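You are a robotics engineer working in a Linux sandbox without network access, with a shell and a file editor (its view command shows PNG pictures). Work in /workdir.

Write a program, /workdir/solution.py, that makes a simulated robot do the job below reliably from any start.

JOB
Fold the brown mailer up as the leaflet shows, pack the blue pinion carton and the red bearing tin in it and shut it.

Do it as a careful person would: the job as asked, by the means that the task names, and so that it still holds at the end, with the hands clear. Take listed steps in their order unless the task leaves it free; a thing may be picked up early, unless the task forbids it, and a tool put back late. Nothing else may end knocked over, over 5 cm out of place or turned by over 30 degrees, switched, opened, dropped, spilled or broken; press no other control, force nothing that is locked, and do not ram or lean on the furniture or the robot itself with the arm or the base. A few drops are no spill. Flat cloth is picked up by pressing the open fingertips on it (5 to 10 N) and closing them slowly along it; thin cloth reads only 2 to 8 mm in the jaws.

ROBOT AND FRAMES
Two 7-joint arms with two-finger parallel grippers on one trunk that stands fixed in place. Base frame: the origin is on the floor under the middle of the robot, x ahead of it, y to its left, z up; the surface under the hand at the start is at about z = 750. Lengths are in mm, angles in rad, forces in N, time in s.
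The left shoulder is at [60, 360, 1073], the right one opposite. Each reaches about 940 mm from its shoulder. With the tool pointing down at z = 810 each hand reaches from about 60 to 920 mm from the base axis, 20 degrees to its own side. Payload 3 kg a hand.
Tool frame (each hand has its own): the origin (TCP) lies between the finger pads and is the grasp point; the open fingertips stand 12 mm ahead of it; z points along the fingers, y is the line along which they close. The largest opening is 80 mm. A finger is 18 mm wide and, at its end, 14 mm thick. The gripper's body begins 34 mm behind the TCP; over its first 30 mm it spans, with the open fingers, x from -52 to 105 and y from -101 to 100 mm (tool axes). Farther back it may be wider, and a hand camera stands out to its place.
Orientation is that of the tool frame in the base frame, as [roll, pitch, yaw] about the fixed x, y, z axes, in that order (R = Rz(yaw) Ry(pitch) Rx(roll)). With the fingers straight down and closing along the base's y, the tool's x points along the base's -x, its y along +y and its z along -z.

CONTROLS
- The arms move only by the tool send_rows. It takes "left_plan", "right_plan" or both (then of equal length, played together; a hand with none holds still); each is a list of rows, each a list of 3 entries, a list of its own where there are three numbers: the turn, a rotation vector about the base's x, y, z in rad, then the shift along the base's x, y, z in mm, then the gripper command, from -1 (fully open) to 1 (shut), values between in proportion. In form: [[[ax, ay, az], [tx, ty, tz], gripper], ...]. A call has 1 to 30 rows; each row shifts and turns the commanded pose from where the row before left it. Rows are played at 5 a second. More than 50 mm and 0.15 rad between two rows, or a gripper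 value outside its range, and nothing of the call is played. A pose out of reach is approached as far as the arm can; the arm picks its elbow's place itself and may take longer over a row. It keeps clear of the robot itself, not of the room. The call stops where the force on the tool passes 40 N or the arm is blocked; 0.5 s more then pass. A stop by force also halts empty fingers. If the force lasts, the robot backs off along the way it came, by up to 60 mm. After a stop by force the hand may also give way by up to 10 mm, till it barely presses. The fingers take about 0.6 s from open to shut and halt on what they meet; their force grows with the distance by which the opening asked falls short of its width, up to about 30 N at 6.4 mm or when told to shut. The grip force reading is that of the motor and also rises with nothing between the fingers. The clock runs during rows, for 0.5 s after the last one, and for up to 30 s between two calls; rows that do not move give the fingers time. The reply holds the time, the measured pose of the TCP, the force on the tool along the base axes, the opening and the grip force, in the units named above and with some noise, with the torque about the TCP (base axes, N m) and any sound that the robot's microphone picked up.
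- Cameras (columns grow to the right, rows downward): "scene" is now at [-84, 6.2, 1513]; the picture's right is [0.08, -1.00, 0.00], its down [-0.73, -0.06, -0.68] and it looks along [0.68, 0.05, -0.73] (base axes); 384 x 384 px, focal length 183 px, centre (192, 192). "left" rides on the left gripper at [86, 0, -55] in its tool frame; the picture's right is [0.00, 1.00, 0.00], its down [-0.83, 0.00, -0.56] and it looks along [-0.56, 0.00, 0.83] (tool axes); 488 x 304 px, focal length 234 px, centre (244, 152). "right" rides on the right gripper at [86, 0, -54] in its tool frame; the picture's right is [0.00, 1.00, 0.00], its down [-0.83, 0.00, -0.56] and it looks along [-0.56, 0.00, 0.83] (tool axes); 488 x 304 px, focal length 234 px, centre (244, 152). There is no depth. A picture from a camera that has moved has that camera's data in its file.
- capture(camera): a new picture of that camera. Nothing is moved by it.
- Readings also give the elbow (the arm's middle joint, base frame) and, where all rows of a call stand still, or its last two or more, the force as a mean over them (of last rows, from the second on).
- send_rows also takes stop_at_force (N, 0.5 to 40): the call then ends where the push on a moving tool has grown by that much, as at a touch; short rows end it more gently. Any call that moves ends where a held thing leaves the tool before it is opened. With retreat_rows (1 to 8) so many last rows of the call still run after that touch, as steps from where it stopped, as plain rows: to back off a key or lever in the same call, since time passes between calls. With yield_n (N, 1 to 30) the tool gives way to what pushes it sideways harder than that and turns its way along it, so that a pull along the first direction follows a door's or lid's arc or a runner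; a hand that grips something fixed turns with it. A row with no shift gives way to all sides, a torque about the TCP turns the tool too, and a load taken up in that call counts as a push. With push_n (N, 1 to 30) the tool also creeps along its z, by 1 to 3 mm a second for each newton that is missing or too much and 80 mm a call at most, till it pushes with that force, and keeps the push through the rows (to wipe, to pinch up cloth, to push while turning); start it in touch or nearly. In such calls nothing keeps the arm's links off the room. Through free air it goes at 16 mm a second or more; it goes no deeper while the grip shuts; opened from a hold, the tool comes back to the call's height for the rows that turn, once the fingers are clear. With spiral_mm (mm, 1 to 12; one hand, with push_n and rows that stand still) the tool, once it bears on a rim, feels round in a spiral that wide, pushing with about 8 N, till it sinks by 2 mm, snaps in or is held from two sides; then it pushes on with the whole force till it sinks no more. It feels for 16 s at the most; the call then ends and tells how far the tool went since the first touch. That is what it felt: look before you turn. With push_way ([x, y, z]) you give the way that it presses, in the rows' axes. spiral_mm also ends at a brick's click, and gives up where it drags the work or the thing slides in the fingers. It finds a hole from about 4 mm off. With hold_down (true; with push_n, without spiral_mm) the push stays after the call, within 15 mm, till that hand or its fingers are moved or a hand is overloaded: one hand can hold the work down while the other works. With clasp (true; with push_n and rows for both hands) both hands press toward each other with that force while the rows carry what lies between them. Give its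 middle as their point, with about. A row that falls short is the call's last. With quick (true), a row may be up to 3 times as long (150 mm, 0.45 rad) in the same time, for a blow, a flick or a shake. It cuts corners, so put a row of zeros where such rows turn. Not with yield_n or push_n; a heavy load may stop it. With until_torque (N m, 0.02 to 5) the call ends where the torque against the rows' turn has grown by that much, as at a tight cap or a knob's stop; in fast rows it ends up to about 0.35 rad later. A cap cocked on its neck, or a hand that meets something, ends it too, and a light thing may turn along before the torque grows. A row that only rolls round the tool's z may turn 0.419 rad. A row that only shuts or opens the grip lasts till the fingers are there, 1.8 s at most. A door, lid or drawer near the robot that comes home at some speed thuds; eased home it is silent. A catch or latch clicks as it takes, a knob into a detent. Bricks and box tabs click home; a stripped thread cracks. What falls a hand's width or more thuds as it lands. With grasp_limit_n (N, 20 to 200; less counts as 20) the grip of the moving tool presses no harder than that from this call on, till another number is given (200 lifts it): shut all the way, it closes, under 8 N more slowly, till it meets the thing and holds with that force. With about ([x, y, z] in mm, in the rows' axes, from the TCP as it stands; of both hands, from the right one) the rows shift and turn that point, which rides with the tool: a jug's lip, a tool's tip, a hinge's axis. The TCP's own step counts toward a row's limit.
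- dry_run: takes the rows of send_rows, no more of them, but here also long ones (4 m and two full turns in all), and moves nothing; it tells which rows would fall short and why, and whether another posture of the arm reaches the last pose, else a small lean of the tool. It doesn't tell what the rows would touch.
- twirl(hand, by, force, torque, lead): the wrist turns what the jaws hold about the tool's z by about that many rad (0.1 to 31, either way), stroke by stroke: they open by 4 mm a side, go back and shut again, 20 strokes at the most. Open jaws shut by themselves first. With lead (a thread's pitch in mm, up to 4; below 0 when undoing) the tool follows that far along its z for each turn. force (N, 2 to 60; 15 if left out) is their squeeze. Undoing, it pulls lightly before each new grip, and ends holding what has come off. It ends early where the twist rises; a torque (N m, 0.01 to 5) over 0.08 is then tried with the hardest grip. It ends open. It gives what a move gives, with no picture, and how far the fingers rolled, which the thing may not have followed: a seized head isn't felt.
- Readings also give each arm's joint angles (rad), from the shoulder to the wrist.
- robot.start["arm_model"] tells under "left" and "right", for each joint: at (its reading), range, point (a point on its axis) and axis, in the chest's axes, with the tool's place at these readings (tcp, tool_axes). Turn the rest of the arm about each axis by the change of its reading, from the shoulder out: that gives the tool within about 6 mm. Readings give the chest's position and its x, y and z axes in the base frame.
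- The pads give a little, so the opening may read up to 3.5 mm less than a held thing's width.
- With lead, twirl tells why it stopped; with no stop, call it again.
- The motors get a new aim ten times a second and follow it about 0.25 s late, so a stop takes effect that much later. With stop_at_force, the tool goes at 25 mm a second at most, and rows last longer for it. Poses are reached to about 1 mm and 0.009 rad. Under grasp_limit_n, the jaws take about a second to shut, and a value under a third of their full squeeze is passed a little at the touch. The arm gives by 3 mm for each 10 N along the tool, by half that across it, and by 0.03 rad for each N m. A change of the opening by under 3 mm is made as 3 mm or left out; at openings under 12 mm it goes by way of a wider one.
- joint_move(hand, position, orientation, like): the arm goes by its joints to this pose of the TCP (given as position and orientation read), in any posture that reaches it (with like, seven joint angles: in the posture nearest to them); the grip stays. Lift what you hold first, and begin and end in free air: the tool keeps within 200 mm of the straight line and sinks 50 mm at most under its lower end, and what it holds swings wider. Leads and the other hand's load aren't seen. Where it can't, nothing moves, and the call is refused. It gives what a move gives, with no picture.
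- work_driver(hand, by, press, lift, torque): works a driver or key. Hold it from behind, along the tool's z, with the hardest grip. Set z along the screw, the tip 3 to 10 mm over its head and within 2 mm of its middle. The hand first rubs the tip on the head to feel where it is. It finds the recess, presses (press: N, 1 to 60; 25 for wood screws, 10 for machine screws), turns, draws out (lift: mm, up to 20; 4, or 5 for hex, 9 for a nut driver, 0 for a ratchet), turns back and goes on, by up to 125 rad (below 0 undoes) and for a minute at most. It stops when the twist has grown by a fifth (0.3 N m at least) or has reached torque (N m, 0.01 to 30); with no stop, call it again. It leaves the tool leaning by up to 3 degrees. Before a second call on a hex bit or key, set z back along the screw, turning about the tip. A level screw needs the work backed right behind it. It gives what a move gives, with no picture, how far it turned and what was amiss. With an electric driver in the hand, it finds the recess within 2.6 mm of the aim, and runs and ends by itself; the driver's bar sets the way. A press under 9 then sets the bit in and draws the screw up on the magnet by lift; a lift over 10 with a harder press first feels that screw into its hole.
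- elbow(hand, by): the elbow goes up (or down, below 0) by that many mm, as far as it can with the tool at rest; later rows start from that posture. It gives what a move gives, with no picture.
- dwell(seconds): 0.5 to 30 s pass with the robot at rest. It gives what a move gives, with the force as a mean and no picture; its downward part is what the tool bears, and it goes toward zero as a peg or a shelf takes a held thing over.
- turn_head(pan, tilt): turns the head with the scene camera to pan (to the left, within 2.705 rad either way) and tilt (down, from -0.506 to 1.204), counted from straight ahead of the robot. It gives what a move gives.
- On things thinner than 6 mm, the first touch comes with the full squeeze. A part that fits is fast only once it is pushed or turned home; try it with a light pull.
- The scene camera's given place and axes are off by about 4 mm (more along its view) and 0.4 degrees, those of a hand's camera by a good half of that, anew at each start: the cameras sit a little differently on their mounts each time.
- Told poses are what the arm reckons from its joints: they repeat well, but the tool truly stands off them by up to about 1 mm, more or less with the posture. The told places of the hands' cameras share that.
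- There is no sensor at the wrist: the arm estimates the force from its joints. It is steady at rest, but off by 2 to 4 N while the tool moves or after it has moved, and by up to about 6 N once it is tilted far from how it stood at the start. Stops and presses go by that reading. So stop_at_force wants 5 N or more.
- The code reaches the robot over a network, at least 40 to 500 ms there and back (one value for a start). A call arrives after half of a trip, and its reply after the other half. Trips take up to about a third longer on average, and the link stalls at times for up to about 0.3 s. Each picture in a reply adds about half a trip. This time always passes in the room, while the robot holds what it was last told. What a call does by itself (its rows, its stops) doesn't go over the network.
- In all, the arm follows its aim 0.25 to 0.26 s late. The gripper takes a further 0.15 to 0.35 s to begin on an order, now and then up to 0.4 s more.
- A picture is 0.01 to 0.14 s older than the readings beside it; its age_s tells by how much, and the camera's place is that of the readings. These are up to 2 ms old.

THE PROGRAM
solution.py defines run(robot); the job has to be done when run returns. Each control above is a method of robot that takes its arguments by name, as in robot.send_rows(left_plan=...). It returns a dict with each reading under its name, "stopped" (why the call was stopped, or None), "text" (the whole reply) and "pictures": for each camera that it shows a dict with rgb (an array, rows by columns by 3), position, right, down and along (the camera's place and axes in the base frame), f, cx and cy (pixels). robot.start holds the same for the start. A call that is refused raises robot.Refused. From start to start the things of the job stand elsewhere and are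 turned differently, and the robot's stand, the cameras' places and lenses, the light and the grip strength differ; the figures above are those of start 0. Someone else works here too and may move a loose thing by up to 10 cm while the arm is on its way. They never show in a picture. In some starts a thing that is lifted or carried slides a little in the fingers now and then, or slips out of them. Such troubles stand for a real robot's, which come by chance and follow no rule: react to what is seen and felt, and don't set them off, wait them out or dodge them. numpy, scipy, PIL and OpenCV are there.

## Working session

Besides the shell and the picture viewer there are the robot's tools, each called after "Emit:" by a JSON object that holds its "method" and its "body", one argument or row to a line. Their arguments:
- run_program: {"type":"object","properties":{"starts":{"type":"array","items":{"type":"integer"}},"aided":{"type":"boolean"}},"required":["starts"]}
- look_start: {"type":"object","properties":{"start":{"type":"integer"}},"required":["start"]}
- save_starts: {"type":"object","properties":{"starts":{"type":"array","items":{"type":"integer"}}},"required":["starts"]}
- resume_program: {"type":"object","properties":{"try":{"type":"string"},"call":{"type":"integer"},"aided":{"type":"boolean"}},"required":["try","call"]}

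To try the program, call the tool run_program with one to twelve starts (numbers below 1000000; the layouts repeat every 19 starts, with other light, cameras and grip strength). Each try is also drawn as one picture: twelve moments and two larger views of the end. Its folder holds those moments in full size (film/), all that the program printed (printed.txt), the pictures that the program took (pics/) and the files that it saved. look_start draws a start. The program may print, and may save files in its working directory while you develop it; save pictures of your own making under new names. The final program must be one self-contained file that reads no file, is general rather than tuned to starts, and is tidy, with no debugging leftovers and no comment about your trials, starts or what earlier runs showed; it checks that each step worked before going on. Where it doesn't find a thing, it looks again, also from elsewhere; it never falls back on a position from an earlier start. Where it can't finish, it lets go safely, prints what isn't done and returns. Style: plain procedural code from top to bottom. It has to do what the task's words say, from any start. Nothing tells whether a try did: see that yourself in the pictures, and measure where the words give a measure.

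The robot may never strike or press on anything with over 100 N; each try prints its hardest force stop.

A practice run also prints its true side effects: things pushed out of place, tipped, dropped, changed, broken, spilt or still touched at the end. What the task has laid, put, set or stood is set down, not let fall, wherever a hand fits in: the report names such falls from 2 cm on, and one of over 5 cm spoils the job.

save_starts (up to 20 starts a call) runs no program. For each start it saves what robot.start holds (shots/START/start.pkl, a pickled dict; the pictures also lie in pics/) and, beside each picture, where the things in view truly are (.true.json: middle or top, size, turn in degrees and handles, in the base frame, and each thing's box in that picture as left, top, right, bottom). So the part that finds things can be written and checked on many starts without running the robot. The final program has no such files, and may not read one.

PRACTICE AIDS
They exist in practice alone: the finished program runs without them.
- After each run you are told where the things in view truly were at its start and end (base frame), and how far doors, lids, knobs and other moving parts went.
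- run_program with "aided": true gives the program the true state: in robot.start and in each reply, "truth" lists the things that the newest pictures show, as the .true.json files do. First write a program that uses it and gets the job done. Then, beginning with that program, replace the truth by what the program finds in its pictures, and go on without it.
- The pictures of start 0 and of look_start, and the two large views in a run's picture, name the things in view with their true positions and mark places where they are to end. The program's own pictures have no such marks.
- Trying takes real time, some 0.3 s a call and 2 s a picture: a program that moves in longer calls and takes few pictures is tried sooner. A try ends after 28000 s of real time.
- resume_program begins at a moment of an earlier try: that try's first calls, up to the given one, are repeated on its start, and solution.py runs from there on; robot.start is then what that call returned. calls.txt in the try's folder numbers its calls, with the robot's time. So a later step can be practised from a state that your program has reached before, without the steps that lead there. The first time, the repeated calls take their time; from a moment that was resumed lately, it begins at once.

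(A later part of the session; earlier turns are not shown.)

```bash
cd /workdir; cat src/a_head.py src/b_move.py
```

```text
"""Fold the brown mailer, pack the pinion carton and the bearing tin in it, and shut it.

Lengths are in mm and angles in degrees. Moves are planned in the mailer's frame: its origin is on
the table under the middle of the floor panel, u points to the lid, v to the left and z up.
A side is 1 (left) or -1 (right) and names both a half of the mailer and the hand that works there.
"""
import re
from types import SimpleNamespace

import cv2
import numpy as np
from scipy.spatial.transform import Rotation

TABLE = 750.0
ELBOW_OUT = 415.0
HAND = {1: "left", -1: "right"}
U, V, Z = np.eye(3)

# What the program knows: readings, commanded poses, camera corrections and the state of the things.
now = SimpleNamespace(robot=None, reading={}, aim={}, trim={}, holding={}, mount={}, grey={},
                      mailer={}, spread={}, items={})


class Stuck(Exception):
    """A step could not be finished."""


# ---------------------------------------------------------------- small geometry

def vec(*parts):
    return np.array(parts, float)


def unit(v):
    return v / np.linalg.norm(v, axis=-1, keepdims=True)


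def cos(angle):
    return np.cos(np.radians(angle))


def sin(angle):
    return np.sin(np.radians(angle))


def turn(axis, angle):
    return cv2.Rodrigues(np.radians(angle) * np.asarray(axis, float))[0]


def way(angle, level=U):
    """The direction that rises by angle from a level one."""
    return cos(angle) * level + sin(angle) * Z


def between(a, b, count):
    """Equal steps from a (left out) to b."""
    return np.linspace(a, b, count + 1)[1:]


def axes(z, x):
    """Tool axes with the fingers along z and the camera's side as near to x as can be."""
    z = unit(z)
    x = unit(x - z * (x @ z))
    return np.stack([x, np.cross(z, x), z], axis=1)


def leaning(towards, angle, camera):
    """Fingers down, with the hand leaning by angle towards a level direction."""
    return axes(-way(90 - angle, towards), camera)


UPRIGHT = axes(-Z, -U)


def frame(state):
    return turn(Z, state["yaw"]), vec(state["x"], state["y"], TABLE + state.get("z", 0))


def to_base(p, R=np.eye(3)):
    M, origin = frame(now.mailer)
    return M @ p + origin, M @ R


def to_mailer(p, R=np.eye(3)):
    M, origin = frame(now.mailer)
    return M.T @ (p - origin), M.T @ R


# ---------------------------------------------------------------- shapes of the things

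def slab(outline, height=3.0, parent=None, hinge=(0, 0), out=U, skip=()):
    """A convex flat part with its bounding planes and points along its rims.

    It turns on its parent about the line through hinge, square to out. Rim points within a
    circle of skip (u, v, radius) are left out: notches and tabs there are not modelled.
    """
    corners = cv2.convexHull(np.float32(outline))[:, 0].astype(float)
    corners = np.c_[corners, np.zeros(len(corners))]
    planes, rims = [(*-Z, 0), (*Z, height)], []
    for a, b in zip(corners, np.roll(corners, -1, axis=0)):
        along = unit(b - a)
        normal = np.cross(along, Z)
        planes.append((*normal, normal @ a))
        count = max(1, round(np.linalg.norm(b - a) / 4))
        for p in between(a, b, count) - (b - a) / count / 2:
            if all(np.hypot(p[0] - u, p[1] - v) > radius for u, v, radius in skip):
                rims += [(p, along, normal, -Z), (p + height * Z, along, normal, Z)]
    return SimpleNamespace(corners=np.vstack([corners, corners + height * Z]), planes=np.array(planes),
                           rims=np.array(rims), parent=parent, hinge=vec(*hinge, 1.5), axis=np.cross(out, Z))


def both_halves(half):
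    return half + [(u, -v) for u, v in half]


def mailer_shape():
    """The panels of the flat blank; each panel's angle is its fold against its parent."""
    shape = {
        "floor": slab(both_halves([(-51.5, 83.2), (51.5, 83.2)])),
        "front": slab(both_halves([(-51.5, 80.3), (-112.4, 80.3)]), 3, "floor", (-51.5, 0), -U, [(-112, 0, 15)]),
        "back": slab(both_halves([(51.5, 80.3), (112.5, 80.3)]), 3, "floor", (51.5, 0), U),
        "lid": slab(both_halves([(112.5, 73), (212.1, 73)]), 3, "back", (112.5, 0), U),
        "tuck": slab(both_halves([(212.1, 68)] + [(245.6 + 22 * sin(a), 46 + 22 * cos(a))
                                                  for a in range(0, 91, 18)]), 3, "lid", (212.1, 0), U)}
    ear = [(55, 80), (55, 127.7), (94.8, 127.7), (110, 102), (110, 80)]
    parts = [("front ear", "front", [(-u, v) for u, v in ear]),
             ("back ear", "back", ear),
             ("outer wall", "floor", [(-53.3, 83.2), (53.3, 83.2), (-53.3, 144.2), (53.3, 144.2)]),
             ("wall top", "{} outer wall", [(-49.5, 144.2), (49.5, 144.2), (-49.5, 151.1), (49.5, 151.1)]),
             ("inner wall", "{} wall top", [(-49.5, 151.1), (49.5, 151.1), (-46, 211), (46, 211)]),
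             ("wing", "lid", [(114.3, 72), (117.6, 84), (125.8, 98.5), (139.4, 112.3), (157.5, 124.3), (187.8, 124.3),
                              (207, 72)])]
    for side, hand in HAND.items():
        for name, parent, outline in parts:
            outline = [(u, side * v) for u, v in outline]
            shape[f"{hand} {name}"] = slab(outline, 3, parent.format(hand), outline[0], side * V,
                                           [(0, side * 211, 12)])
    return shape


MAILER = mailer_shape()
CARTON = {"carton": slab(both_halves([(-37.5, 24), (37.5, 24)]), 18)}
TIN = {"tin": slab([(25 * cos(a), 25 * sin(a)) for a in range(0, 360, 15)], 7)}


def placed(shape, state):
    """Axes and origin in the base frame of each part of a thing."""
    poses = {}
    for name, part in shape.items():
        if part.parent is None:
            poses[name] = frame(state)
        else:
            R, t = poses[part.parent]
            fold = turn(part.axis, state[name])
            poses[name] = R @ fold, R @ (part.hinge - fold @ part.hinge) + t
    return list(poses.values())


def block(xs, ys, zs):
    return np.array([(x, y, z) for x in xs for y in ys for z in zs], float)


def hand_blocks(gap):
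    """Corners of convex blocks that enclose a hand, in tool axes."""
    finger = np.vstack([block((-10, 10), (-1, 16), (13,)), block((-12, 12), (-1, 28), (-24, -36))]) + gap / 2 * V
    return [finger, finger * (1, -1, 1), block((-24, 24), (-104, 104), (-33, -100)),
            block((20, 112), (-17, 17), (-42, -95)), block((-50, 62), (-62, 62), (-100, -270))]


# ---------------------------------------------------------------- moving
# A pose is (TCP, tool axes, opening of the fingers).

def call(name, **arguments):
    reply = getattr(now.robot, name)(**arguments)
    now.reading.update(reply)
    return reply


def measured(side):
    """TCP and tool axes as the robot reads them, in the base frame."""
    angles = now.reading[HAND[side] + "_orientation"]
    return vec(*now.reading[HAND[side] + "_position"]), Rotation.from_euler("xyz", angles).as_matrix()


def aimed(side):
    """The pose that a hand was last told to take, in the mailer's frame."""
    p, R, gap = now.aim[side]
    return (*to_mailer(p + now.trim[side], R), gap)


def force(side):
    return frame(now.mailer)[0].T @ now.reading[HAND[side] + "_force"]


def opening(side):
    return now.reading[HAND[side] + "_finger_gap"]


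def put(part, point, R, gap):
    """The pose that has a part of the hand (in tool axes) at a point."""
    return point - R @ vec(*part), R, gap


def shifted(pose, shift):
    return pose[0] + shift, pose[1], pose[2]


def opened(pose, gap):
    return pose[0], pose[1], gap


def backed(pose, distance):
    return shifted(pose, -distance * pose[1][:, 2])


def rows_between(start, end, step, twist):
    spin = Rotation.from_matrix(end[1] @ start[1].T).as_rotvec(degrees=True)
    count = int(max(np.linalg.norm(end[0] - start[0]) / step, np.linalg.norm(spin) / twist)) + 1
    return [(start[0] + share * (end[0] - start[0]), turn(spin, share) @ start[1], end[2])
            for share in between(0, 1, count)]


def take_up(side):
    """After a stop both hands aim at where they are; let the other one press again if it was holding."""
    for each in HAND:
        now.aim[each] = (*measured(each), now.aim[each][2])
    if -side in now.holding:
        rows = rows_between(now.aim[-side], now.holding[-side], 2, 8)[:30]
        now.aim[-side] = (*measured(-side), rows[-1][2]) if send(-side, rows)["stopped"] else rows[-1]


def send(side, rows):
    plan = [[Rotation.from_matrix(R @ R0.T).as_rotvec().tolist(), (p - p0).tolist(), float(max(-1, 1 - gap / 40))]
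            for (p0, R0, _), (p, R, gap) in zip([now.aim[side]] + rows, rows)]
    reply = call("send_rows", **{HAND[side] + "_plan": plan})
    now.aim[side] = rows[-1]
    return reply


def spare_elbow(rows):
    """Keep the left elbow off the wall beside the table: draw it in, and give the rows that it can safely follow."""
    if now.reading["left_elbow"][1] > ELBOW_OUT - 15:
        call("elbow", hand="left", by=25)
    start = joints = joints_now(1)
    for count, (p, R, _) in enumerate(rows):
        joints = solve_arm(1, joints, p, R)
        if joints is None or arm(1, joints)[2][3, 1] > ELBOW_OUT or np.abs(joints - start)[:3].max() > 0.6:
            return rows[:max(1, count)]
    return rows


def play(side, path, retries):
    """Send a path in the base frame, and go on with it after a stop, so many times. Gives the replies' text."""
    text, stops = "", 0
    while path:
        rows = spare_elbow(path[:30]) if side > 0 else path[:30]
        reply = send(side, rows)
        text += reply["text"]
        if reply["stopped"]:
            take_up(side)
            stops += 1
            if stops > retries:
                break
            row = re.search(r"row (\d+)", reply["stopped"])
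            path = path[max(0, int(row[1]) - 2) if row else 0:]
            path = rows_between(now.aim[side], path[0], 8, 8) + path[1:]
            continue
        if "out of reach" in reply["text"]:
            now.aim[side] = (*measured(side), now.aim[side][2])
            if np.linalg.norm(measured(side)[0] - rows[-1][0]) > 15:
                break
        path = path[len(rows):]
    if path and retries > 1 and np.linalg.norm(measured(side)[0] - path[-1][0]) > 15:
        raise Stuck(f"the {HAND[side]} hand cannot get to where it has to work")
    return text


def move(side, poses, step=40, twist=8, rest=0, retries=3):
    """Go through poses in straight lines, at most step mm and twist degrees a row, then rest some rows."""
    path = [now.aim[side]]
    for p, R, gap in poses:
        p, R = to_base(p, R)
        path += rows_between(path[-1], (p - now.trim[side], R, gap), step, twist)
    return play(side, path[1:] + path[-1:] * rest, retries)


def grip(side, *gaps):
    """Open or shut the fingers by stages where the hand is."""
    return move(side, [opened(aimed(side), gap) for gap in gaps], rest=4)


def lift(side, height):
    move(side, [shifted(aimed(side), height * Z)])


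def trim(side):
    """Note how far the free hand rests from its aim; later moves make up for that."""
    now.trim[side] = measured(side)[0] - now.aim[side][0]


def arm(side, joints):
    """The arm at these joint angles: TCP, tool axes, and a point and the direction of each joint's axis."""
    model = now.robot.start["arm_model"][HAND[side]]
    R, t, points, directions = np.eye(3), vec(*now.robot.start["chest position"]), [], []
    for point, axis, angle in zip(np.array(model["point"]), unit(np.array(model["axis"])), joints - model["at"]):
        points.append(R @ point + t)
        directions.append(R @ axis)
        spin = turn(axis, np.degrees(angle))
        R, t = R @ spin, t + R @ (point - spin @ point)
    return R @ model["tcp"] + t, R @ np.array(model["tool_axes"]).T, np.array(points), np.array(directions)


def joints_now(side):
    return vec(*now.reading[HAND[side] + "_joint angles"])


def joint_range(side):
    return np.array(now.robot.start["arm_model"][HAND[side]]["range"]).T


def solve_arm(side, joints, p, R):
    """Joint angles near these that reach a pose, or None."""
    for _ in range(20):
        tcp, tool, points, directions = arm(side, joints)
        miss = np.r_[(p - tcp) / 300, cv2.Rodrigues(R @ tool.T)[0][:, 0]]
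        if np.abs(miss).max() < 3e-3:
            return joints
        J = np.vstack([np.cross(directions, tcp - points).T / 300, directions.T])
        step = J.T @ np.linalg.solve(J @ J.T + 1e-4 * np.eye(6), miss)
        joints = np.clip(joints + step / max(1, np.abs(step).max() / 0.4), *joint_range(side))
    return None


def arm_balls(side, joints):
    """Balls (x, y, z, radius) that enclose the forearm, the wrist and the back of the hand."""
    tcp, tool, points, directions = arm(side, joints)
    wrist, back = points[4], directions[4] * np.sign((points[3] - points[4]) @ directions[4])
    return np.array([(*(wrist + 43 * directions[5] + k * back), 85) for k in (0, 60, 120)]
                    + [(*(wrist + 260 * back), 60), (*points[3], 65), (*wrist, 80)]
                    + [(*(tcp - k * tool[:, 2]), 45) for k in (135, 175, 215)])


def strain(side, joints, other):
    """How bad a posture is: near its limits, near the other arm or over its side, or with the elbow far out."""
    low, high = joint_range(side)
    own = arm_balls(side, joints)
    room = (np.linalg.norm(own[:, None, :3] - other[:, :3], axis=2) - own[:, 3:] - other[:, 3]).min()
    elbow, wrist, width = side * own[4, 1], side * own[5, 1], (side * own[:, 1] + own[:, 3]).max()
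    return (60 * (np.maximum(0, 0.35 - np.minimum(joints - low, high - joints)) ** 2).sum()
            + max(0, 90 - room) ** 2 / 300 + max(0, width - (ELBOW_OUT + 35 if side > 0 else 585)) ** 2 / 80
            - wrist / 40 - elbow / 300)


def postures(side, path):
    """Joint angles for the start of a path in the base frame, the best first, given how the arm will follow it."""
    other, before = arm_balls(-side, joints_now(-side)), joints_now(side)
    midway = (measured(side)[0] + path[0][0]) / 2
    seeds = [vec(0.7 - twist, 0.6, twist, 2.4, *wrist, roll) for twist in (-0.5, 0, 0.5, 1, 1.5)
             for wrist in ((0, 0.7), (1.6, 0.4), (-1.6, 0.4), (-0.5, -0.3)) for roll in (-2.6, -0.8, 1)]
    choices = {}
    for seed in [before] + seeds:
        first = joints = solve_arm(side, seed, *path[0][:2])
        if first is None or any(np.abs(first - known).max() < 0.25 for known in choices):
            continue
        detour = np.linalg.norm(arm(side, (first + before) / 2)[0] - midway)
        worst = max(strain(side, first, other), strain(side, (first + before) / 2, other))
        effort = 0.5 * np.abs(first - before).max() + (detour / 60) ** 4
        for p, R, _ in path[1:]:
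            last, joints = joints, solve_arm(side, joints, p, R)
            if joints is None:
                worst += 100
                break
            worst, effort = max(worst, strain(side, joints, other)), effort + 0.5 * ((joints - last) ** 2).sum()
        choices[tuple(first.tolist())] = worst + effort
    return np.array(sorted(choices, key=choices.get))


def room_for_hand(poses, gap):
    """The least room between the mailer and a hand in these poses of the base frame."""
    card = []
    for part, (R, t) in zip(MAILER.values(), placed(MAILER, now.mailer)):
        rim = part.rims[::2, 0]
        card.append(np.vstack([rim, (rim + rim.mean(axis=0)) / 2]) @ R.T + t)
    low, high = (np.array([end(corners, axis=0) for corners in hand_blocks(gap)])[:, None] for end in (np.min, np.max))
    points = np.vstack([(np.vstack(card) - p) @ R for p, R in poses])
    return np.linalg.norm(points - np.clip(points, low, high), axis=2).min()


def swing(side, goal, p, R):
    """Take the arm by its joints to a posture, passing over the mailer if need be. False if the robot can't."""
    here, turned = measured(side)
    like, rises = goal, (0, 0)
    for level in TABLE + vec(0, 150, 190, 230, 270):
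        tried = max(0, level - here[2]), max(0, level - p[2])
        ends = (solve_arm(side, joints_now(side), here + tried[0] * Z, turned),
                solve_arm(side, goal, p + tried[1] * Z, R))
        if ends[0] is not None and ends[1] is not None:
            like, rises = ends[1], tried
            if room_for_hand([arm(side, joints)[:2] for joints in between(*ends, 10)[:-1]], opening(side)) > 22:
                break
    if rises[0]:
        lift(side, rises[0])
    gate = p + rises[1] * Z
    try:
        reply = call("joint_move", hand=HAND[side], position=gate.tolist(), like=like.tolist(),
                     orientation=Rotation.from_matrix(R).as_euler("xyz").tolist())
    except now.robot.Refused:
        return False
    now.trim[side] = np.zeros(3)
    now.aim[side] = gate, R, now.aim[side][2]
    if reply["stopped"]:
        take_up(side)
    return not reply["stopped"]


def travel(side, pose, *ahead):
    """Go through free air to a pose, in a posture that suits the poses ahead."""
    p, R = to_base(*pose[:2])
    path = [(p, R, 0)]
    for later in ahead:
        path += rows_between(path[-1], (*to_base(*later[:2]), 0), 60, 15)
    for _ in range(2):
        if any(swing(side, goal, p, R) for goal in postures(side, path)[:4]):
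            break
        move(side, [shifted(aimed(side), vec(30, 30 * side, 60))])
    else:
        raise Stuck(f"the {HAND[side]} arm finds no way to where it has to work")
    if now.aim[side][2] != pose[2] or now.aim[side][0][2] > p[2]:
        move(side, [opened(aimed(side), pose[2]), pose])


def park(side, ahead=470, aside=290):
    """Take a hand up and to its own side of the robot, its camera on the work."""
    travel(side, (*to_mailer(vec(ahead, aside * side, TABLE + 270), leaning(side * V, 0, side * V)), 80))


def wait(seconds):
    call("dwell", seconds=seconds)
```

```bash
cd /workdir; cat src/c_see.py
```

```text
# ---------------------------------------------------------------- seeing

def camera_of(pic, mount):
    """Axes (right, down, along) and place of a picture's camera, corrected by how it sits on its mount."""
    return pic.axes @ turn(mount[3:6], 1), pic.place + pic.axes @ mount[:3]


def project(pic, points, mount=None):
    R, place = camera_of(pic, now.mount[pic.camera] if mount is None else mount)
    seen = (points - place) @ R
    return seen[..., :2] / np.maximum(seen[..., 2:], 5) * pic.f + pic.centre


def sample(image, pixels):
    """Values of an image at pixels, given as an array of rows by columns by 2."""
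    return cv2.remap(image, np.float32(pixels), None, cv2.INTER_LINEAR)


def in_view(pic, pixels):
    return sample(pic.clear, pixels[None])[0] > 0.99


def cover(pic, blocks, mount=None):
    """Mask of the pixels that convex blocks cover."""
    mask = np.zeros(pic.rgb.shape[:2], np.uint8)
    for corners in blocks:
        if ((corners - pic.place) @ pic.axes[:, 2]).min() > 5:
            pixels = np.clip(project(pic, corners, mount), -5000, 5000)
            cv2.fillConvexPoly(mask, cv2.convexHull(np.int32(pixels * 16)), 1, shift=4)
    return mask


def chroma(rgb):
    """Warmth (red against blue) and greenness of each pixel, whatever its brightness."""
    r, g, b = np.moveaxis(np.log(cv2.GaussianBlur(np.float32(rgb), (0, 0), 0.8) + 4), 2, 0)
    return np.dstack([r - b, 2 * g - r - b])


def develop(camera, shot):
    """A picture with its camera's data, the pixels clear of the hands and maps of the three colours."""
    pic = SimpleNamespace(camera=camera, rgb=np.asarray(shot["rgb"]), place=vec(*shot["position"]), f=shot["f"],
                          axes=np.array([shot["right"], shot["down"], shot["along"]], float).T,
                          centre=vec(shot["cx"], shot["cy"]) - 0.5)
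    hands = []
    for side, hand in HAND.items():
        p, R = measured(side)
        hands += [corners @ R.T + p for corners in hand_blocks(now.reading[hand + "_finger_gap"])]
    hidden = cv2.dilate(cover(pic, hands), np.ones((3, 3) if camera == "scene" else (15, 15), np.uint8))
    pic.clear = np.float32(np.pad(1 - hidden[3:-3, 3:-3], 3))
    tint = chroma(pic.rgb)
    warm, green = np.moveaxis(tint - table_tint(pic, tint), 2, 0)
    pic.light = np.log(cv2.GaussianBlur(np.float32(pic.rgb).mean(axis=2), (0, 0), 0.7) + 6)
    pic.colour = {"brown": np.clip(warm / 0.5, 0, 1) * np.clip(3 - np.abs(green - 0.15 * warm) / 0.2, 0, 1),
                  "blue": np.clip(-warm / 0.7, 0, 1),
                  "red": np.clip(-green / 0.8, 0, 1) * np.clip(warm / 0.5, 0, 1)}
    return pic


def table_tint(pic, tint):
    """The colour cast of a camera: the commonest cool tint on the table, around the mailer once that is known."""
    x, y = (now.mailer["x"] + 140, now.mailer["y"]) if now.mailer else (600, 0)
    spots = block(x + np.arange(-200, 170, 6), y + np.arange(-280, 280, 6), (TABLE,))
    pixels = project(pic, spots)
    tints = sample(tint, pixels[None])[0][in_view(pic, pixels)]
    if len(tints) > 1500 or pic.camera not in now.grey:
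        tints = tints if len(tints) > 100 else tint.reshape(-1, 2)
        cool = tints[np.abs(tints[:, 0] - np.percentile(tints[:, 0], 20)) < 0.15]
        now.grey[pic.camera] = np.median(cool, axis=0)
    return np.float32(now.grey[pic.camera])


def first_hit(shape, poses, place, rays):
    """For each ray from place: how far along it the thing begins, and with which part (-1: none)."""
    nearest, which = np.full(len(rays), np.inf), np.full(len(rays), -1)
    for index, (part, (R, t)) in enumerate(zip(shape.values(), poses)):
        normals = part.planes[:, :3] @ R.T
        speed = rays @ normals.T + 1e-12
        reach = (part.planes[:, 3] - normals @ (place - t)) / speed
        enter = np.where(speed < 0, reach, 0).max(axis=1)
        hit = (enter < np.where(speed > 0, reach, np.inf).min(axis=1)) & (enter < nearest)
        nearest[hit], which[hit] = enter[hit], index
    return nearest, which


def outline(shape, state, pic, mount=None):
    """The points of a thing that make an edge as seen from a picture's camera.

    Gives for each its part, its place on that part and in the base frame, the way out of the part
    across the view, the last two also in the picture, and whether the background lies beyond it
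    (free) rather than another part.
    """
    mount = now.mount[pic.camera] if mount is None else mount
    place = camera_of(pic, mount)[1]
    poses = placed(shape, state)
    parts = np.concatenate([np.full(len(part.rims), i) for i, part in enumerate(shape.values())])
    own = np.vstack([part.rims[:, 0] for part in shape.values()])
    rims = np.vstack([part.rims @ R.T + np.outer((1, 0, 0, 0), t) for part, (R, t) in zip(shape.values(), poses)])
    grazed = (((rims[:, :1] - place) * rims[:, 2:]).sum(axis=2)).prod(axis=1) < 0
    parts, own, (points, along, normal, face) = parts[grazed], own[grazed], np.moveaxis(rims[grazed], 1, 0)
    rays = points - place
    out = unit(np.cross(rays, along))
    out *= np.sign((out * (normal + face)).sum(axis=1))[:, None]
    aside = out * np.linalg.norm(rays, axis=1, keepdims=True) / pic.f
    depth = first_hit(shape, poses, place, rays - 0.3 * aside)[0]
    beyond, other = first_hit(shape, poses, place, rays + 1.5 * aside)
    free = (other < 0) & (first_hit(shape, poses, place, rays + 4 * aside)[1] < 0)
    flush = np.abs((np.array([R[:, 2] for R, _ in poses])[other] * face).sum(axis=1)) > 0.9
    keep = (depth > 0.985) & (free | (other >= 0) & (beyond > 0.985) & ~(flush & (beyond < 1.03)))
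    pixels = project(pic, points[keep], mount)
    return SimpleNamespace(parts=parts[keep], own=own[keep], points=points[keep], out=out[keep], free=free[keep],
                           pixels=pixels, across=unit(project(pic, (points + out)[keep], mount) - pixels))


def edge_offsets(pic, colour, line, reach):
    """How far out of each outline point, in pixels, the picture has its edge, and how clear that is (0 to 1)."""
    steps = np.arange(-reach - 2, reach + 2.1, 0.5)
    pixels = line.pixels[:, None] + steps[:, None] * line.across[:, None]
    tone, light, clear = (sample(image, pixels) for image in (pic.colour[colour], pic.light, pic.clear))
    strength = np.where(line.free[:, None], (tone[:, :-6] - tone[:, 6:]) / 0.5,
                        np.abs(light[:, 1:-5] - light[:, 5:-1]) / 0.4)
    strength *= np.minimum(clear[:, :-6], clear[:, 6:]) > 0.99
    left, middle, right = strength[:, :-2], strength[:, 1:-1], strength[:, 2:]
    steps = steps[4:-4]
    peaks = np.minimum(middle, 1) * (middle >= left) * (middle > right) * np.exp(-0.7 * (steps / reach) ** 2)
    best = np.arange(len(peaks)), peaks.argmax(axis=1)
    bend = np.maximum(2 * middle[best] - left[best] - right[best], 1e-3)
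    offsets = steps[best[1]] + np.clip(0.25 * (right[best] - left[best]) / bend, -0.25, 0.25)
    return offsets, np.clip((np.minimum(middle[best], 1) - 0.2) / 0.8, 0, 1) * (peaks[best] > 0)


def agreement(shape, colour, state, pics):
    """The share of a thing's outline against the background that the pictures bear out, and its length."""
    found = []
    for pic in pics:
        line = outline(shape, state, pic)
        offsets, clarity = edge_offsets(pic, colour, line, 3)
        found += list(((np.abs(offsets) < 2) & (clarity > 0.15))[line.free & in_view(pic, line.pixels)])
    return sum(found) / max(len(found), 20), len(found)


def refine(shape, colour, state, pics, spread, calibrate=False, reaches=(14, 10, 7, 5, 3, 3, 2)):
    """Least squares fit of a thing's edges to the pictures.

    spread tells for each entry of state how far it may be off. With calibrate, the place, turn
    and edge bias of each camera are fitted too. Gives the new state.
    """
    names = list(spread)
    cameras = sorted({pic.camera for pic in pics}) if calibrate else []
    scale = np.r_[list(spread.values()), [2.5, 2.5, 2.5, 0.25, 0.25, 0.25, 0.5] * len(cameras)]
    change = np.zeros(len(scale))

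    def unpack(change):
        moved = {**state, **{name: state[name] + d for name, d in zip(names, change)}}
        return moved, {**now.mount, **dict(zip(cameras, change[len(names):].reshape(-1, 7)))}

    def shifts(change, lines):
        moved, mounts = unpack(change)
        R, t = map(np.array, zip(*placed(shape, moved)))
        result = []
        for pic, line in zip(pics, lines):
            points = np.einsum("nij,nj->ni", R[line.parts], line.own) + t[line.parts]
            pixels = project(pic, points, mounts[pic.camera])
            result.append(((pixels - line.pixels) * line.across).sum(axis=1) + mounts[pic.camera][6] * line.free)
        return np.concatenate(result)

    for reach in reaches:
        moved, mounts = unpack(change)
        lines = [outline(shape, moved, pic, mounts[pic.camera]) for pic in pics]
        offsets, clarity = np.hstack([edge_offsets(pic, colour, line, reach) for pic, line in zip(pics, lines)])
        trust = clarity * np.where(np.concatenate([line.free for line in lines]), 1, 0.15 * (reach <= 5))
        base = shifts(change, lines)
        slopes = np.array([(shifts(change + 0.1 * d, lines) - base) / 0.1 for d in np.eye(len(scale))]).T
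        step = np.zeros(len(scale))
        for _ in range(5):
            weight = trust / (1 + ((offsets - base - slopes @ step) / (0.3 * reach)) ** 2) / (0.5 + 0.4 * reach) ** 2
            step = np.linalg.solve(slopes.T * weight @ slopes + np.diag(scale ** -2.0),
                                   slopes.T * weight @ (offsets - base) - change / scale ** 2)
        change = change + step
    moved, now.mount = unpack(change)
    return moved


def search(shape, colour, state, pics, distance, swing):
    """The best fit of a thing anywhere within a distance and a swing of state."""
    origin = frame(state)[1]
    shifts = np.arange(-distance, distance + 1, 8)
    grid = block(shifts, shifts, (0,))
    yaws = np.arange(-swing, swing + 1, 5)
    scores = np.zeros((len(yaws), len(grid)))
    for pic in pics:
        line = outline(shape, state, pic)
        chosen = np.flatnonzero(line.free)[::1 + line.free.sum() // 80]
        for row, yaw in zip(scores, yaws):
            inside, outside = (project(pic, (line.points + by * line.out - origin)[chosen] @ turn(Z, yaw).T
                                       + origin + grid[:, None]) for by in (-8, 8))
            row += ((sample(pic.colour[colour], inside) - sample(pic.colour[colour], outside))
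                    * sample(pic.clear, inside) * sample(pic.clear, outside)).sum(axis=1)
    guesses = [state]
    for _ in range(3):
        turned, spot = np.unravel_index(scores.argmax(), scores.shape)
        scores[:, np.linalg.norm(grid - grid[spot], axis=1) < 30] = -np.inf
        guesses.append({**state, "x": state["x"] + grid[spot, 0], "y": state["y"] + grid[spot, 1],
                        "yaw": state["yaw"] + yaws[turned]})
    fits = [refine(shape, colour, guess, pics, {"x": 10, "y": 10, "yaw": 6 if swing else 0.01}) for guess in guesses]
    return max(fits, key=lambda fit: sum(np.prod(agreement(shape, colour, fit, [pic])) for pic in pics))


def silhouette(shape, state, pic):
    return cover(pic, [part.corners @ R.T + t for part, (R, t) in zip(shape.values(), placed(shape, state))])


def fold_score(state, pics):
    """How well the mailer in this state fills the brown of the pictures and nothing else."""
    return sum(float((silhouette(MAILER, state, pic) * pic.clear * (pic.colour["brown"] - 0.45)).sum()) for pic in pics)


def stands_out(shape, colour, state, pic):
    """By how much a thing's place in a picture has more of its colour than the band round it (0 to 1)."""
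    inside = silhouette(shape, state, pic)
    width = 2 * int(0.15 * np.sqrt(inside.sum())) + 5
    band = cv2.dilate(inside, np.ones((width, width), np.uint8)) - inside
    inner, outer = ((mask * pic.clear * pic.colour[colour]).sum() / max((mask * pic.clear).sum(), 150)
                    for mask in (inside, band))
    return inner - outer


def pictures(*cameras):
    return [develop(camera, call("capture", camera=camera)["pictures"][camera]) for camera in cameras]


def expect(folds, spread=8):
    """Note the angles that a step should have left, and how far off they may be."""
    now.mailer.update(folds)
    now.spread.update(dict.fromkeys(folds, spread))


def fit_mailer(state, pics, unsure):
    """Fit place and folds; unsure gives the range of angles to try for folds that may not have come off."""
    if unsure:
        state = refine(MAILER, "brown", state, pics, {"x": 3, "y": 3, "yaw": 2}, reaches=(7, 4))
    for name, (low, high) in list(unsure.items()) * min(len(unsure), 2):
        tries = [{**state, name: angle} for angle in range(low, high + 1, 4)]
        state = max(tries, key=lambda s: fold_score(s, pics) - abs(s[name] - now.mailer[name]))
    return refine(MAILER, "brown", state, pics, {"x": 5, "y": 5, "yaw": 3, **now.spread, **dict.fromkeys(unsure, 6)})


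def look(*sides, unsure=None):
    """Fit the mailer to new pictures from these hands. Gives how far it is from where it was thought to be."""
    unsure = unsure or {}
    pics = pictures(*[HAND[side] for side in sides])
    state = fit_mailer(now.mailer, pics, unsure)
    for more in (["scene"], list(HAND.values()), None):
        share, length = agreement(MAILER, "brown", state, pics)
        if share > 0.7 and length > 25:
            break
        if more is None:
            raise Stuck("the mailer cannot be made out in the pictures")
        pics += pictures(*more)
        state = fit_mailer(search(MAILER, "brown", now.mailer, pics, 130, 45), pics, unsure)
    moved = np.linalg.norm(frame(state)[1] - frame(now.mailer)[1]) + abs(state["yaw"] - now.mailer["yaw"])
    now.mailer = state
    now.spread = {name: min(spread, 3) for name, spread in {**now.spread, **dict.fromkeys(unsure, 3)}.items()}
    return moved


def glance(side, panel):
    """How far a panel of the held mailer has come off the table, from a close picture."""
    pics = pictures(HAND[side])
    fits = [refine(MAILER, "brown", {**now.mailer, panel: angle}, pics, {"x": 1.5, "y": 1.5, "yaw": 0.4, panel: 5},
                   reaches=(10, 7, 5, 3)) for angle in range(0, 49, 8)]
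    expect({panel: max(fits, key=lambda fit: fold_score(fit, pics))[panel]}, 3)
    return now.mailer[panel]
```

```bash
cd /workdir; sed -n 1,470p src/d_steps.py
```

```text
# ---------------------------------------------------------------- finding the things

ITEMS = {1: SimpleNamespace(name="blue pinion carton", shape=CARTON, colour="blue", base=0, width=48, swing=90),
         -1: SimpleNamespace(name="red bearing tin", shape=TIN, colour="red", base=10, width=50, swing=0)}


def over_side(side, u=20, v=160, z=200):
    """A pose from which a hand's camera has the mailer in view from that hand's side."""
    return vec(u, side * v, z), leaning(side * V, 0, side * V), 80


def survey():
    """Find the flat blank, and learn from it how the hands' cameras sit."""
    flat = {**dict.fromkeys(MAILER, 0), "x": 480, "y": 0, "yaw": 0}
    pics = [develop(camera, shot) for camera, shot in now.robot.start["pictures"].items()]
    now.mailer = search(MAILER, "brown", flat, pics, 240, 90)
    found = agreement(MAILER, "brown", now.mailer, pics)[0] > 0.6
    for _ in range(4):
        park(-1)
        if not found:
            park(1)
            now.mailer = search(MAILER, "brown", flat, pictures("scene", *HAND.values()), 240, 90)
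        pics = []
        for side in HAND:
            for pose in ((vec(-60, 40 * side, 270), UPRIGHT, 80), over_side(side, 80, 140, 240),
                         over_side(side, 10, 120, 150)):
                travel(side, pose)
                wait(0.5)
                pics += pictures(HAND[side])
            park(side)
        now.mailer = refine(MAILER, "brown", now.mailer, pics, {"x": 10, "y": 10, "yaw": 5}, calibrate=True)
        found = min(agreement(MAILER, "brown", now.mailer, [pic])[0] for pic in pics) > 0.8
        if found:
            return
    raise Stuck("the flat mailer was not found")


def find_item(side, pics, around, distance, floor=0):
    """Whether this hand's item is to be seen within a distance of a place; if so, note where it is."""
    item = ITEMS[side]
    state = search(item.shape, item.colour, {"yaw": 0, **around, "z": floor + item.base}, pics, distance, item.swing)
    seen = any(stands_out(item.shape, item.colour, state, pic) > 0.35
               and agreement(item.shape, item.colour, state, [pic])[0] > 0.6 for pic in pics)
    if seen:
        now.items[side] = state
    return seen


def item_spot(side):
    """Where an item is in the mailer's frame."""
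    return to_mailer(frame(now.items[side])[1])[0] * (1, 1, 0)


def in_box(side):
    u, v, _ = item_spot(side)
    return abs(u) < 40 and abs(v) < 65


def find_packed(side):
    """Look straight down into the box: is the item in it?"""
    travel(side, over_side(side, 0, -16, 190))
    middle = {"x": now.mailer["x"], "y": now.mailer["y"]}
    return find_item(side, pictures(HAND[side]), middle, 56, floor=3) and in_box(side)


def seek_item(side):
    """Find an item on this hand's half of the table or in the box, from more and more places."""
    around = now.items.get(side, {"x": 600, "y": 210 * side})

    def seen_from(x, y):
        park(side, x, y)
        return find_item(side, pictures(HAND[side], HAND[-side], "scene"), around, 250)

    park(-side)
    if not (seen_from(470, 290) or find_packed(side) or seen_from(around["x"], around["y"] * side)
            or seen_from(650, 250) or seen_from(420, 150)):
        raise Stuck(f"the {ITEMS[side].name} is not to be seen")


# ---------------------------------------------------------------- holding the mailer

def below_tcp(R, gap):
    """How far the lowest corner of the fingertips is below the TCP."""
    return -(block((-8.8, 8.8), (-gap / 2 - 14, gap / 2 + 14), (12,)) @ R[2]).min()


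def approach(side, pose, *ahead):
    """Travel to a pose by the mailer; again if the other hand's camera shows that it has been moved meanwhile."""
    for _ in range(4):
        travel(side, pose, *ahead)
        if look(-side) < 8:
            return
    raise Stuck("the mailer does not stay where it is")


def hold_floor(side, u, v, R, gap, slant):
    """Press the floor panel to the table with both fingertips. False if the mailer isn't there any more."""
    touch = vec(u, v, 3 + below_tcp(R, gap)), R, gap
    travel(side, shifted(touch, 110 * Z), touch)
    move(side, [shifted(touch, 25 * Z)])
    if look(-side) > 5:
        lift(side, 100)
        return False
    move(side, [shifted(touch, 3 * Z)], rest=2)
    trim(side)
    move(side, [shifted(touch, -1.5 * Z)], step=0.7)
    move(side, [shifted(touch, slant * U - 8 * Z)], step=2)
    now.holding[side] = now.aim[side]
    return True


def front_upright():
    """The front wall's angle when it is held: square once a side wall ties it, else a little open."""
    return 89.5 if now.mailer["left outer wall"] > 80 else 87


def on_front(side):
    wall = front_upright()
    return vec(-51.5 - 52.5 * cos(wall), 55 * side, 54), turn(V, wall - 90) @ leaning(side * V, 35, side * V), 60


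def take_front(side, *ahead):
    """Take the front wall between the fingers, from above and from this hand's side, and stand it up."""
    pose = on_front(side)
    away = 33 * cos(min(now.mailer["front"], 90))
    approach(side, shifted(pose, vec(-away, 15 * side, 90)), pose, *ahead)
    move(side, [shifted(pose, -away * U)], step=25)
    move(side, [opened(shifted(pose, -share * away * U), gap)
                for share, gap in zip((1, 0.75, 0.5, 0.25, 0), (45, 30, 20, 10, 0))], rest=4)
    expect({"front": front_upright()}, 2)


def hold_front(side):
    if side in now.holding:
        return
    take_front(side)
    move(side, [shifted(aimed(side), -4 * Z)], step=2)
    now.holding[side] = now.aim[side]


def let_front(side):
    rise = 4 if now.holding.pop(side, None) else 0
    move(side, [shifted(aimed(side), rise * Z)])
    grip(side, 40)
    move(side, [shifted(aimed(side), vec(0, 30 * side, 90))])
    if now.mailer["left outer wall"] < 80:
        expect({"front": 75}, 4)


def release(side, height=100):
    """Lift a hand that presses."""
    now.holding.pop(side, None)
    move(side, [shifted(aimed(side), 12 * Z)], step=4)
    lift(side, height)


def slide(side, goal):
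    """Pull the mailer by its front wall to a place on the table, square to the robot."""
    def course(hold):
        start, path = vec(now.mailer["x"], now.mailer["y"], now.mailer["yaw"]), []
        for x, y, yaw in between(start, vec(*goal, 0), 6):
            M, origin = frame({"x": x, "y": y, "yaw": yaw})
            path.append((*to_mailer(M @ hold[0] + origin, M @ hold[1]), 0))
        return path

    park(-side)
    look(-side)
    take_front(side, *course(on_front(side))[1::2])
    for _ in range(3):
        look(-side)
        if np.abs(vec(now.mailer["x"], now.mailer["y"], now.mailer["yaw"]) - (*goal, 0)).max() < 3:
            break
        move(side, course(aimed(side)), step=8, twist=2, rest=2)
        now.mailer.update(x=goal[0], y=goal[1], yaw=0)
    let_front(side)


def room_by_items(place):
    """The least room between the items and the blank at a place, with what the fingers need at its side walls."""
    spots = [vec(now.items[side]["x"], now.items[side]["y"]) for side in HAND]
    return min(np.linalg.norm(np.maximum(np.abs(spot - place - (middle, 0)) - half, 0)) - radius
               for spot, radius in zip(spots, (45, 27))
               for middle, half in ((-30, (85, 215)), (-30, (35, 245)), (160, (110, 128))))


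def work_place():
    """Where the blank is within easy reach of both hands and clear of the items."""
    ideal = vec(np.clip(now.mailer["x"], 468, 500), (now.items[1]["y"] + now.items[-1]["y"] - 67) / 2)
    places = block(ideal[0] + np.arange(-10, 21, 5), np.arange(-90, 51, 5), (0,))[:, :2]
    return min(places, key=lambda place: np.linalg.norm((place - ideal) * (1, 0.7)) - 3 * min(room_by_items(place), 10))


def bring_near():
    """Find both items, and pull the blank to where it can be worked between them."""
    for side in HAND:
        seek_item(side)
    slide(-1, work_place())


def item_in_the_way(side):
    """Whether this side's item has come to lie where the fingers have to reach the edge of the side wall."""
    x, y, _ = to_base(vec(-28, 240 * side, 0))[0]
    return (find_item(side, pictures(HAND[side]), {"x": x, "y": y}, 64)
            and room_by_items(vec(now.mailer["x"], now.mailer["y"])) < room_by_items(work_place()) - 10)


# ---------------------------------------------------------------- folding the walls

def nail(hinge, out, s, z, lean=0):
    """Fingers nearly shut, with their tips' inner corner at s out from a hinge and at height z."""
    return put((-8.8, 0, 12), hinge + s * out + z * Z, leaning(out, lean, out), 12)


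def on_face(radius, angle):
    """Distance from its hinge and height of a point on the underside of a raised panel."""
    return radius * cos(angle) + 1.5 * sin(angle), 1.5 + radius * sin(angle) - 1.5 * cos(angle)


def settle(side, pose):
    """Bring the free hand to a pose more exactly than the arm does by itself."""
    move(side, [pose], step=2)
    for _ in range(3):
        miss = to_mailer(measured(side)[0])[0] - pose[0]
        if abs(miss[2]) < 0.35 and np.linalg.norm(miss) < 1.2:
            break
        trim(side)
        move(side, [pose], step=3, rest=1)
    trim(side)


def pry(side, panel, length, finger, lean=0, top=55):
    """Raise a flat panel by pressing a fingertip against its cut edge and swinging that up.

    finger(s, z, lean) is the pose with the fingertip at s out from the hinge and at height z.
    """
    pose = finger(0, 0, 0)
    out = finger(1, 0, 0)[0] - pose[0]
    level = below_tcp(*pose[1:]) - pose[0][2]
    move(side, [finger(length + 5, level + 30, 0), finger(length + 5, level + 14, 0)])
    lower = 0
    for _ in range(6):
        move(side, [finger(length + 5, level + 4, 0)], step=5, rest=1)
        if now.mailer[panel] > 16:
            return
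        trim(side)
        idle = force(side) @ out
        move(side, [finger(length + 5, level - 2.5, 0)], step=1.2, retries=0)
        felt = to_mailer(measured(side)[0])[0][2] - finger(length + 5, level, 0)[0][2]
        table = level + np.clip(felt, -1.5, 1.2) - lower
        settle(side, finger(length + 5, table + 1.1, 0))
        bite = length - 2.5
        move(side, [finger(length + 0.5, table + 1.1, 0), finger(bite, table + 0.5, 0)], step=2.5, retries=1)
        for _ in range(2):
            push = force(side) @ out - idle
            if push < 4.5:
                bite -= min(3, (6 - push) / 2)
                move(side, [finger(bite, table + 0.5, 0)], step=2.5, retries=0)
        if force(side) @ out - idle < 3:
            lower += 0.5
        move(side, [finger(bite, table - 2.5, 0)], step=1, retries=0)
        move(side, [finger((bite - a / 16) * cos(a), table + (bite - a / 16) * sin(a), lean * a / top)
                    for a in (0, 2, 6, 11, 17, 24, 31, 39, 47, top)], step=10, retries=1)
        move(side, [finger(length * 0.71, length * 0.71 + 2, lean), finger(length * 0.87 + 4, length / 2 + 4, lean / 2),
                    finger(length + 6, length / 2, 0)], step=12, rest=1)
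        raised = glance(side, panel)
        move(side, [finger(length + 5, level + 9, 0)], step=15)
        if raised > 16:
            return
    raise Stuck(f"the {panel} would not come up off the table")


def fold_front():
    """Raise the front wall and bend it over so that it stays up. The hand that is nearer does it."""
    side = -1 if now.mailer["yaw"] > 0 else 1
    hinge = vec(-51.5, 30 * side, 0)
    push = [nail(hinge, -U, *on_face(48, a), 20) for a in np.linspace(35, 133, 8)]
    above = opened(nail(hinge, -U, 70, 110), 80)
    for _ in range(4):
        travel(side, shifted(above, 50 * side * V))
        look(side)
        if hold_floor(-side, 33, -15 * side, leaning(U, 20, U), 80, -2):
            break
    else:
        raise Stuck("the mailer does not stay where it is")
    travel(side, above, nail(hinge, -U, 65, 0), *push[::3], push[-1], push[3], above)
    look(side)
    pry(side, "front", 60.5, lambda s, z, lean: nail(hinge, -U, s, z, lean), lean=15)
    move(side, [nail(hinge, -U, 56, 8, 5), nail(hinge, -U, 50, 16, 12)] + push, step=12)
    wait(4)
    move(side, push[:2:-1] + [nail(hinge, -U, 35, 55, 20), nail(hinge, -U, 45, 130, 5)], step=20)
    park(side)
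    release(-side)
    park(-side)
    expect({"front": 74})
    look(1, -1, unsure={"front": (0, 110)})
    if now.mailer["front"] < 55:
        raise Stuck("the front wall does not stay up")


def on_flat_tuck(back, lid, tuck, gap=0):
    """The tuck between the fingers from its free edge; the angles are the panels' directions."""
    point = vec(51.5, 40, 1.5) + 61 * way(back) + 99.6 * way(lid) + 27 * way(tuck)
    return point, axes(-way(tuck), V), gap


def on_wing(back, lid, gap=0):
    """The flat left wing between the fingers; the angles are the panels' directions."""
    point = vec(51.5, 103, 1.5) + 61 * way(back) + 58 * way(lid)
    return point, axes(-cos(35) * way(lid) - sin(35) * V, V), gap


def lift_lid():
    """Fold the tuck up, and lift lid and back wall off the table by it."""
    R = leaning(U, 3, V)

    def pad(s, z, lean=0, v=-10):
        return put((0, 40, 12), vec(212.1 + s, v, z), R, 80)

    keys = [(0, 0, 82), (3, 15, 85), (40, 56, 85), (70, 85, 75)]
    travel(1, pad(50, 110), pad(60, 0), *[on_flat_tuck(*q) for q in keys], backed(on_wing(40, 48), 110))
    look(1)
    pry(1, "tuck", 55.4, pad)
    move(1, [pad(s, z, v=20) for s, z in [(60, 8), (52, 8), (46, 16)]
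             + [on_face(44, a) for a in np.linspace(38, 102, 6)]], step=12)
    wait(1.5)
    move(1, [pad(36, 34, v=20), on_flat_tuck(0, 0, 82, 80)], step=12)
    grip(1, 64, 48, 36, 24, 16, 12, 8, 4, 0)
    move(1, [on_flat_tuck(*q) for a, b in zip(keys, keys[1:]) for q in between(a, b, 5)], step=20)
    wait(3)
    move(1, [on_flat_tuck(*q) for q in between(keys[-1], (42, 48, 72), 6)], step=20)
    grip(1, 40)
    move(1, [opened(backed(aimed(1), 50), 80), backed(on_wing(40, 48, 80), 110)])
    expect({"back": 36, "lid": 1, "tuck": 21})
    look(1, unsure={"back": (0, 70)})
    if now.mailer["back"] < 22:
        raise Stuck("the lid did not come up with its tuck")


def fold_back():
    """Bend the back wall over by a wing of the lid, so that it stays up."""
    for _ in range(4):
        travel(1, (vec(200, 40, 190), leaning(U, 2.4, V), 80))
        look(1)
        if hold_floor(-1, -30, -35, leaning(-U, 7, -U), 64, 1):
            break
    else:
        raise Stuck("the mailer does not stay where it is")
    if now.mailer["back"] < 22:
        lift_lid()
    start = now.mailer["back"] + 3, lid_angles()[0] + 6
    travel(1, backed(on_wing(*start, 80), 110), on_wing(*start), on_wing(135, 48), backed(on_wing(78, 38), 60))
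    move(1, [backed(on_wing(*start, 80), 55), on_wing(*start, 80)], step=15)
    grip(1, 60, 40, 25, 15, 8, 0)
    move(1, [on_wing(*q) for q in between(start, (135, 48), 14)], step=10)
    wait(4)
    move(1, [on_wing(*q) for q in between((135, 48), (78, 38), 7)], step=12)
    grip(1, 60)
    move(1, [backed(aimed(1), 60)])
    release(-1)
    park(-1)
    travel(1, over_side(1))
    expect({"back": 70, "lid": -41, "tuck": 21})
    look(1, unsure={"back": (30, 100), "lid": (-70, 10)})
    if now.mailer["back"] < 52:
        raise Stuck("the back wall does not stay up")


def fold_ear(side, end):
    """Push the front (end -1) or back (end 1) ear round with shut fingers, well past square."""
    wall = "back" if end > 0 else "front"
    R = leaning(side * V, 0 if end > 0 else 15, -U)
    rest = max(now.mailer[wall], 50) if end > 0 else 87

    def push(angle, radius, z=34, yields=0):
        hinge = 51.5 + (z - 1.5) * cos(rest + yields) / sin(rest + yields)
        inward = radius * sin(angle) - 1.5 * cos(angle) + (9 if angle > 90 else -9)
        outward = 94 + radius * cos(angle) + 1.5 * sin(angle)
        return put((0, 0, 12), vec(end * (hinge - inward), side * outward, z), R, 0)

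    arc = [(10, 34), (30, 35), (50, 37), (70, 40), (90, 42), (110, 31), (125, 36), (140, 40), (153, 41.5)]
    if end > 0:
        arc = [(*a, z, yields) for a, z, yields in zip(arc, (34, 36, 39, 41, 41, 39, 35, 31, 27),
                                                       (0, 3, 4, 4, 3, 2, 1, 0, -2))]
    path = [push(*a) for a in arc]
    u = end * (66.5 + 58 * cos(rest) / sin(rest))
    travel(side, (vec(u, 165 * side, 150), R, 0), *path[::4])
    move(side, [(vec(u, 165 * side, 48), R, 0), (vec(u, 130 * side, 48), R, 0)], step=25)
    move(side, path, step=12)
    wait(3)
    move(side, path[-2:3:-1] + [shifted(path[4], 14 * side * V), shifted(path[4], vec(0, 20 * side, 75))], step=16)
    expect({f"{HAND[side]} {wall} ear": 89})


def fold_ears(side):
    """Turn both ears of a side in, while the other hand holds the front wall."""
    ears = [f"{HAND[side]} {wall} ear" for wall in ("front", "back")]
    travel(side, over_side(side))
    hold_front(-side)
    look(side)
    for end, ear in zip((-1, 1), ears):
        if now.mailer[ear] < 65:
            fold_ear(side, end)
    expect({"back": 61, "lid": -47}, 6)
    travel(side, over_side(side))
    look(side, unsure=dict.fromkeys(ears, (0, 120)))
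    if min(now.mailer[ear] for ear in ears) < 65:
        raise Stuck(f"the {HAND[side]} ears do not stay in")


def fold_right_ears():
    fold_ears(-1)
    let_front(1)


def across(side, v, z):
    return vec(0, side * v, z)


def side_chain(side, outer, top, inner, radius):
    """A point in the inner wall at a radius from its hinge; the angles are the panels' directions."""
    return across(side, 83.2, 1.5) + sum(length * way(angle, side * V)
                                         for length, angle in ((61, outer), (6.9, top), (radius, inner)))


def crease_inner(side):
    """Raise the inner wall and bend it back flat on the outer one, so that it stays up.

    The fingers stay upright: a push with no lift in it leaves the outer wall on the table.
    """
    wall, out = HAND[side] + " inner wall", side * V
    hinge = vec(-28, 147.6 * side, 0)

    def push(angle):
        overlap = np.interp(angle, (20, 90), (11, 15))
        radius, below = (60, overlap) if angle <= 90 else (45, 0)
        point = side_chain(side, 0, max(0, angle - 133), angle, radius) + 1.5 * way(angle - 90, out)
        return nail(-28 * U, out, abs(point[1]), point[2] - below, np.interp(angle, (90, 133, 179), (0, 12, 3)))

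    back = [push(160), push(135), push(110), push(85), nail(hinge, out, 36, 60), nail(hinge, out, 40, 140)]
    ahead = nail(hinge, out, 68, 0), push(50), push(133), push(179), *back
    travel(side, over_side(side, -28, 215, 110), *ahead)
    look(side)
    if item_in_the_way(side):
        let_front(-side)
        slide(-side, work_place())
        hold_front(-side)
        travel(side, over_side(side, -28, 215, 110), *ahead)
        look(side)
    pry(side, wall, 63.5, lambda s, z, lean: nail(hinge, out, s, z, lean), lean=10, top=62)
    start = now.mailer[wall] - 2
    path = [push(angle) for angle in (*np.linspace(start, 90, 7), 104, 118, 133)]
    if "stopped" in move(side, [shifted(path[0], 6 * out)] + path, step=10, retries=0):
        move(side, [nail(hinge, out, 85, 25), nail(hinge, out, 85, 100)], step=15)
        raise Stuck(f"the {wall} jammed against the fingers")
    move(side, [push(angle) for angle in (145, 157, 168, 179)], step=8, retries=1)
    wait(3)
    move(side, back, step=20, rest=1)
    expect({HAND[side] + " wall top": 12, wall: 87})
    look(side, unsure={wall: (0, 130)})
    if now.mailer[wall] < 50:
        raise Stuck(f"the {wall} does not stay up")


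def raise_side(side):
    """Stand the outer wall up by the inner one, while the other hand holds the front wall."""
    hand = HAND[side]

    def held(outer, inner, gap=0):
```

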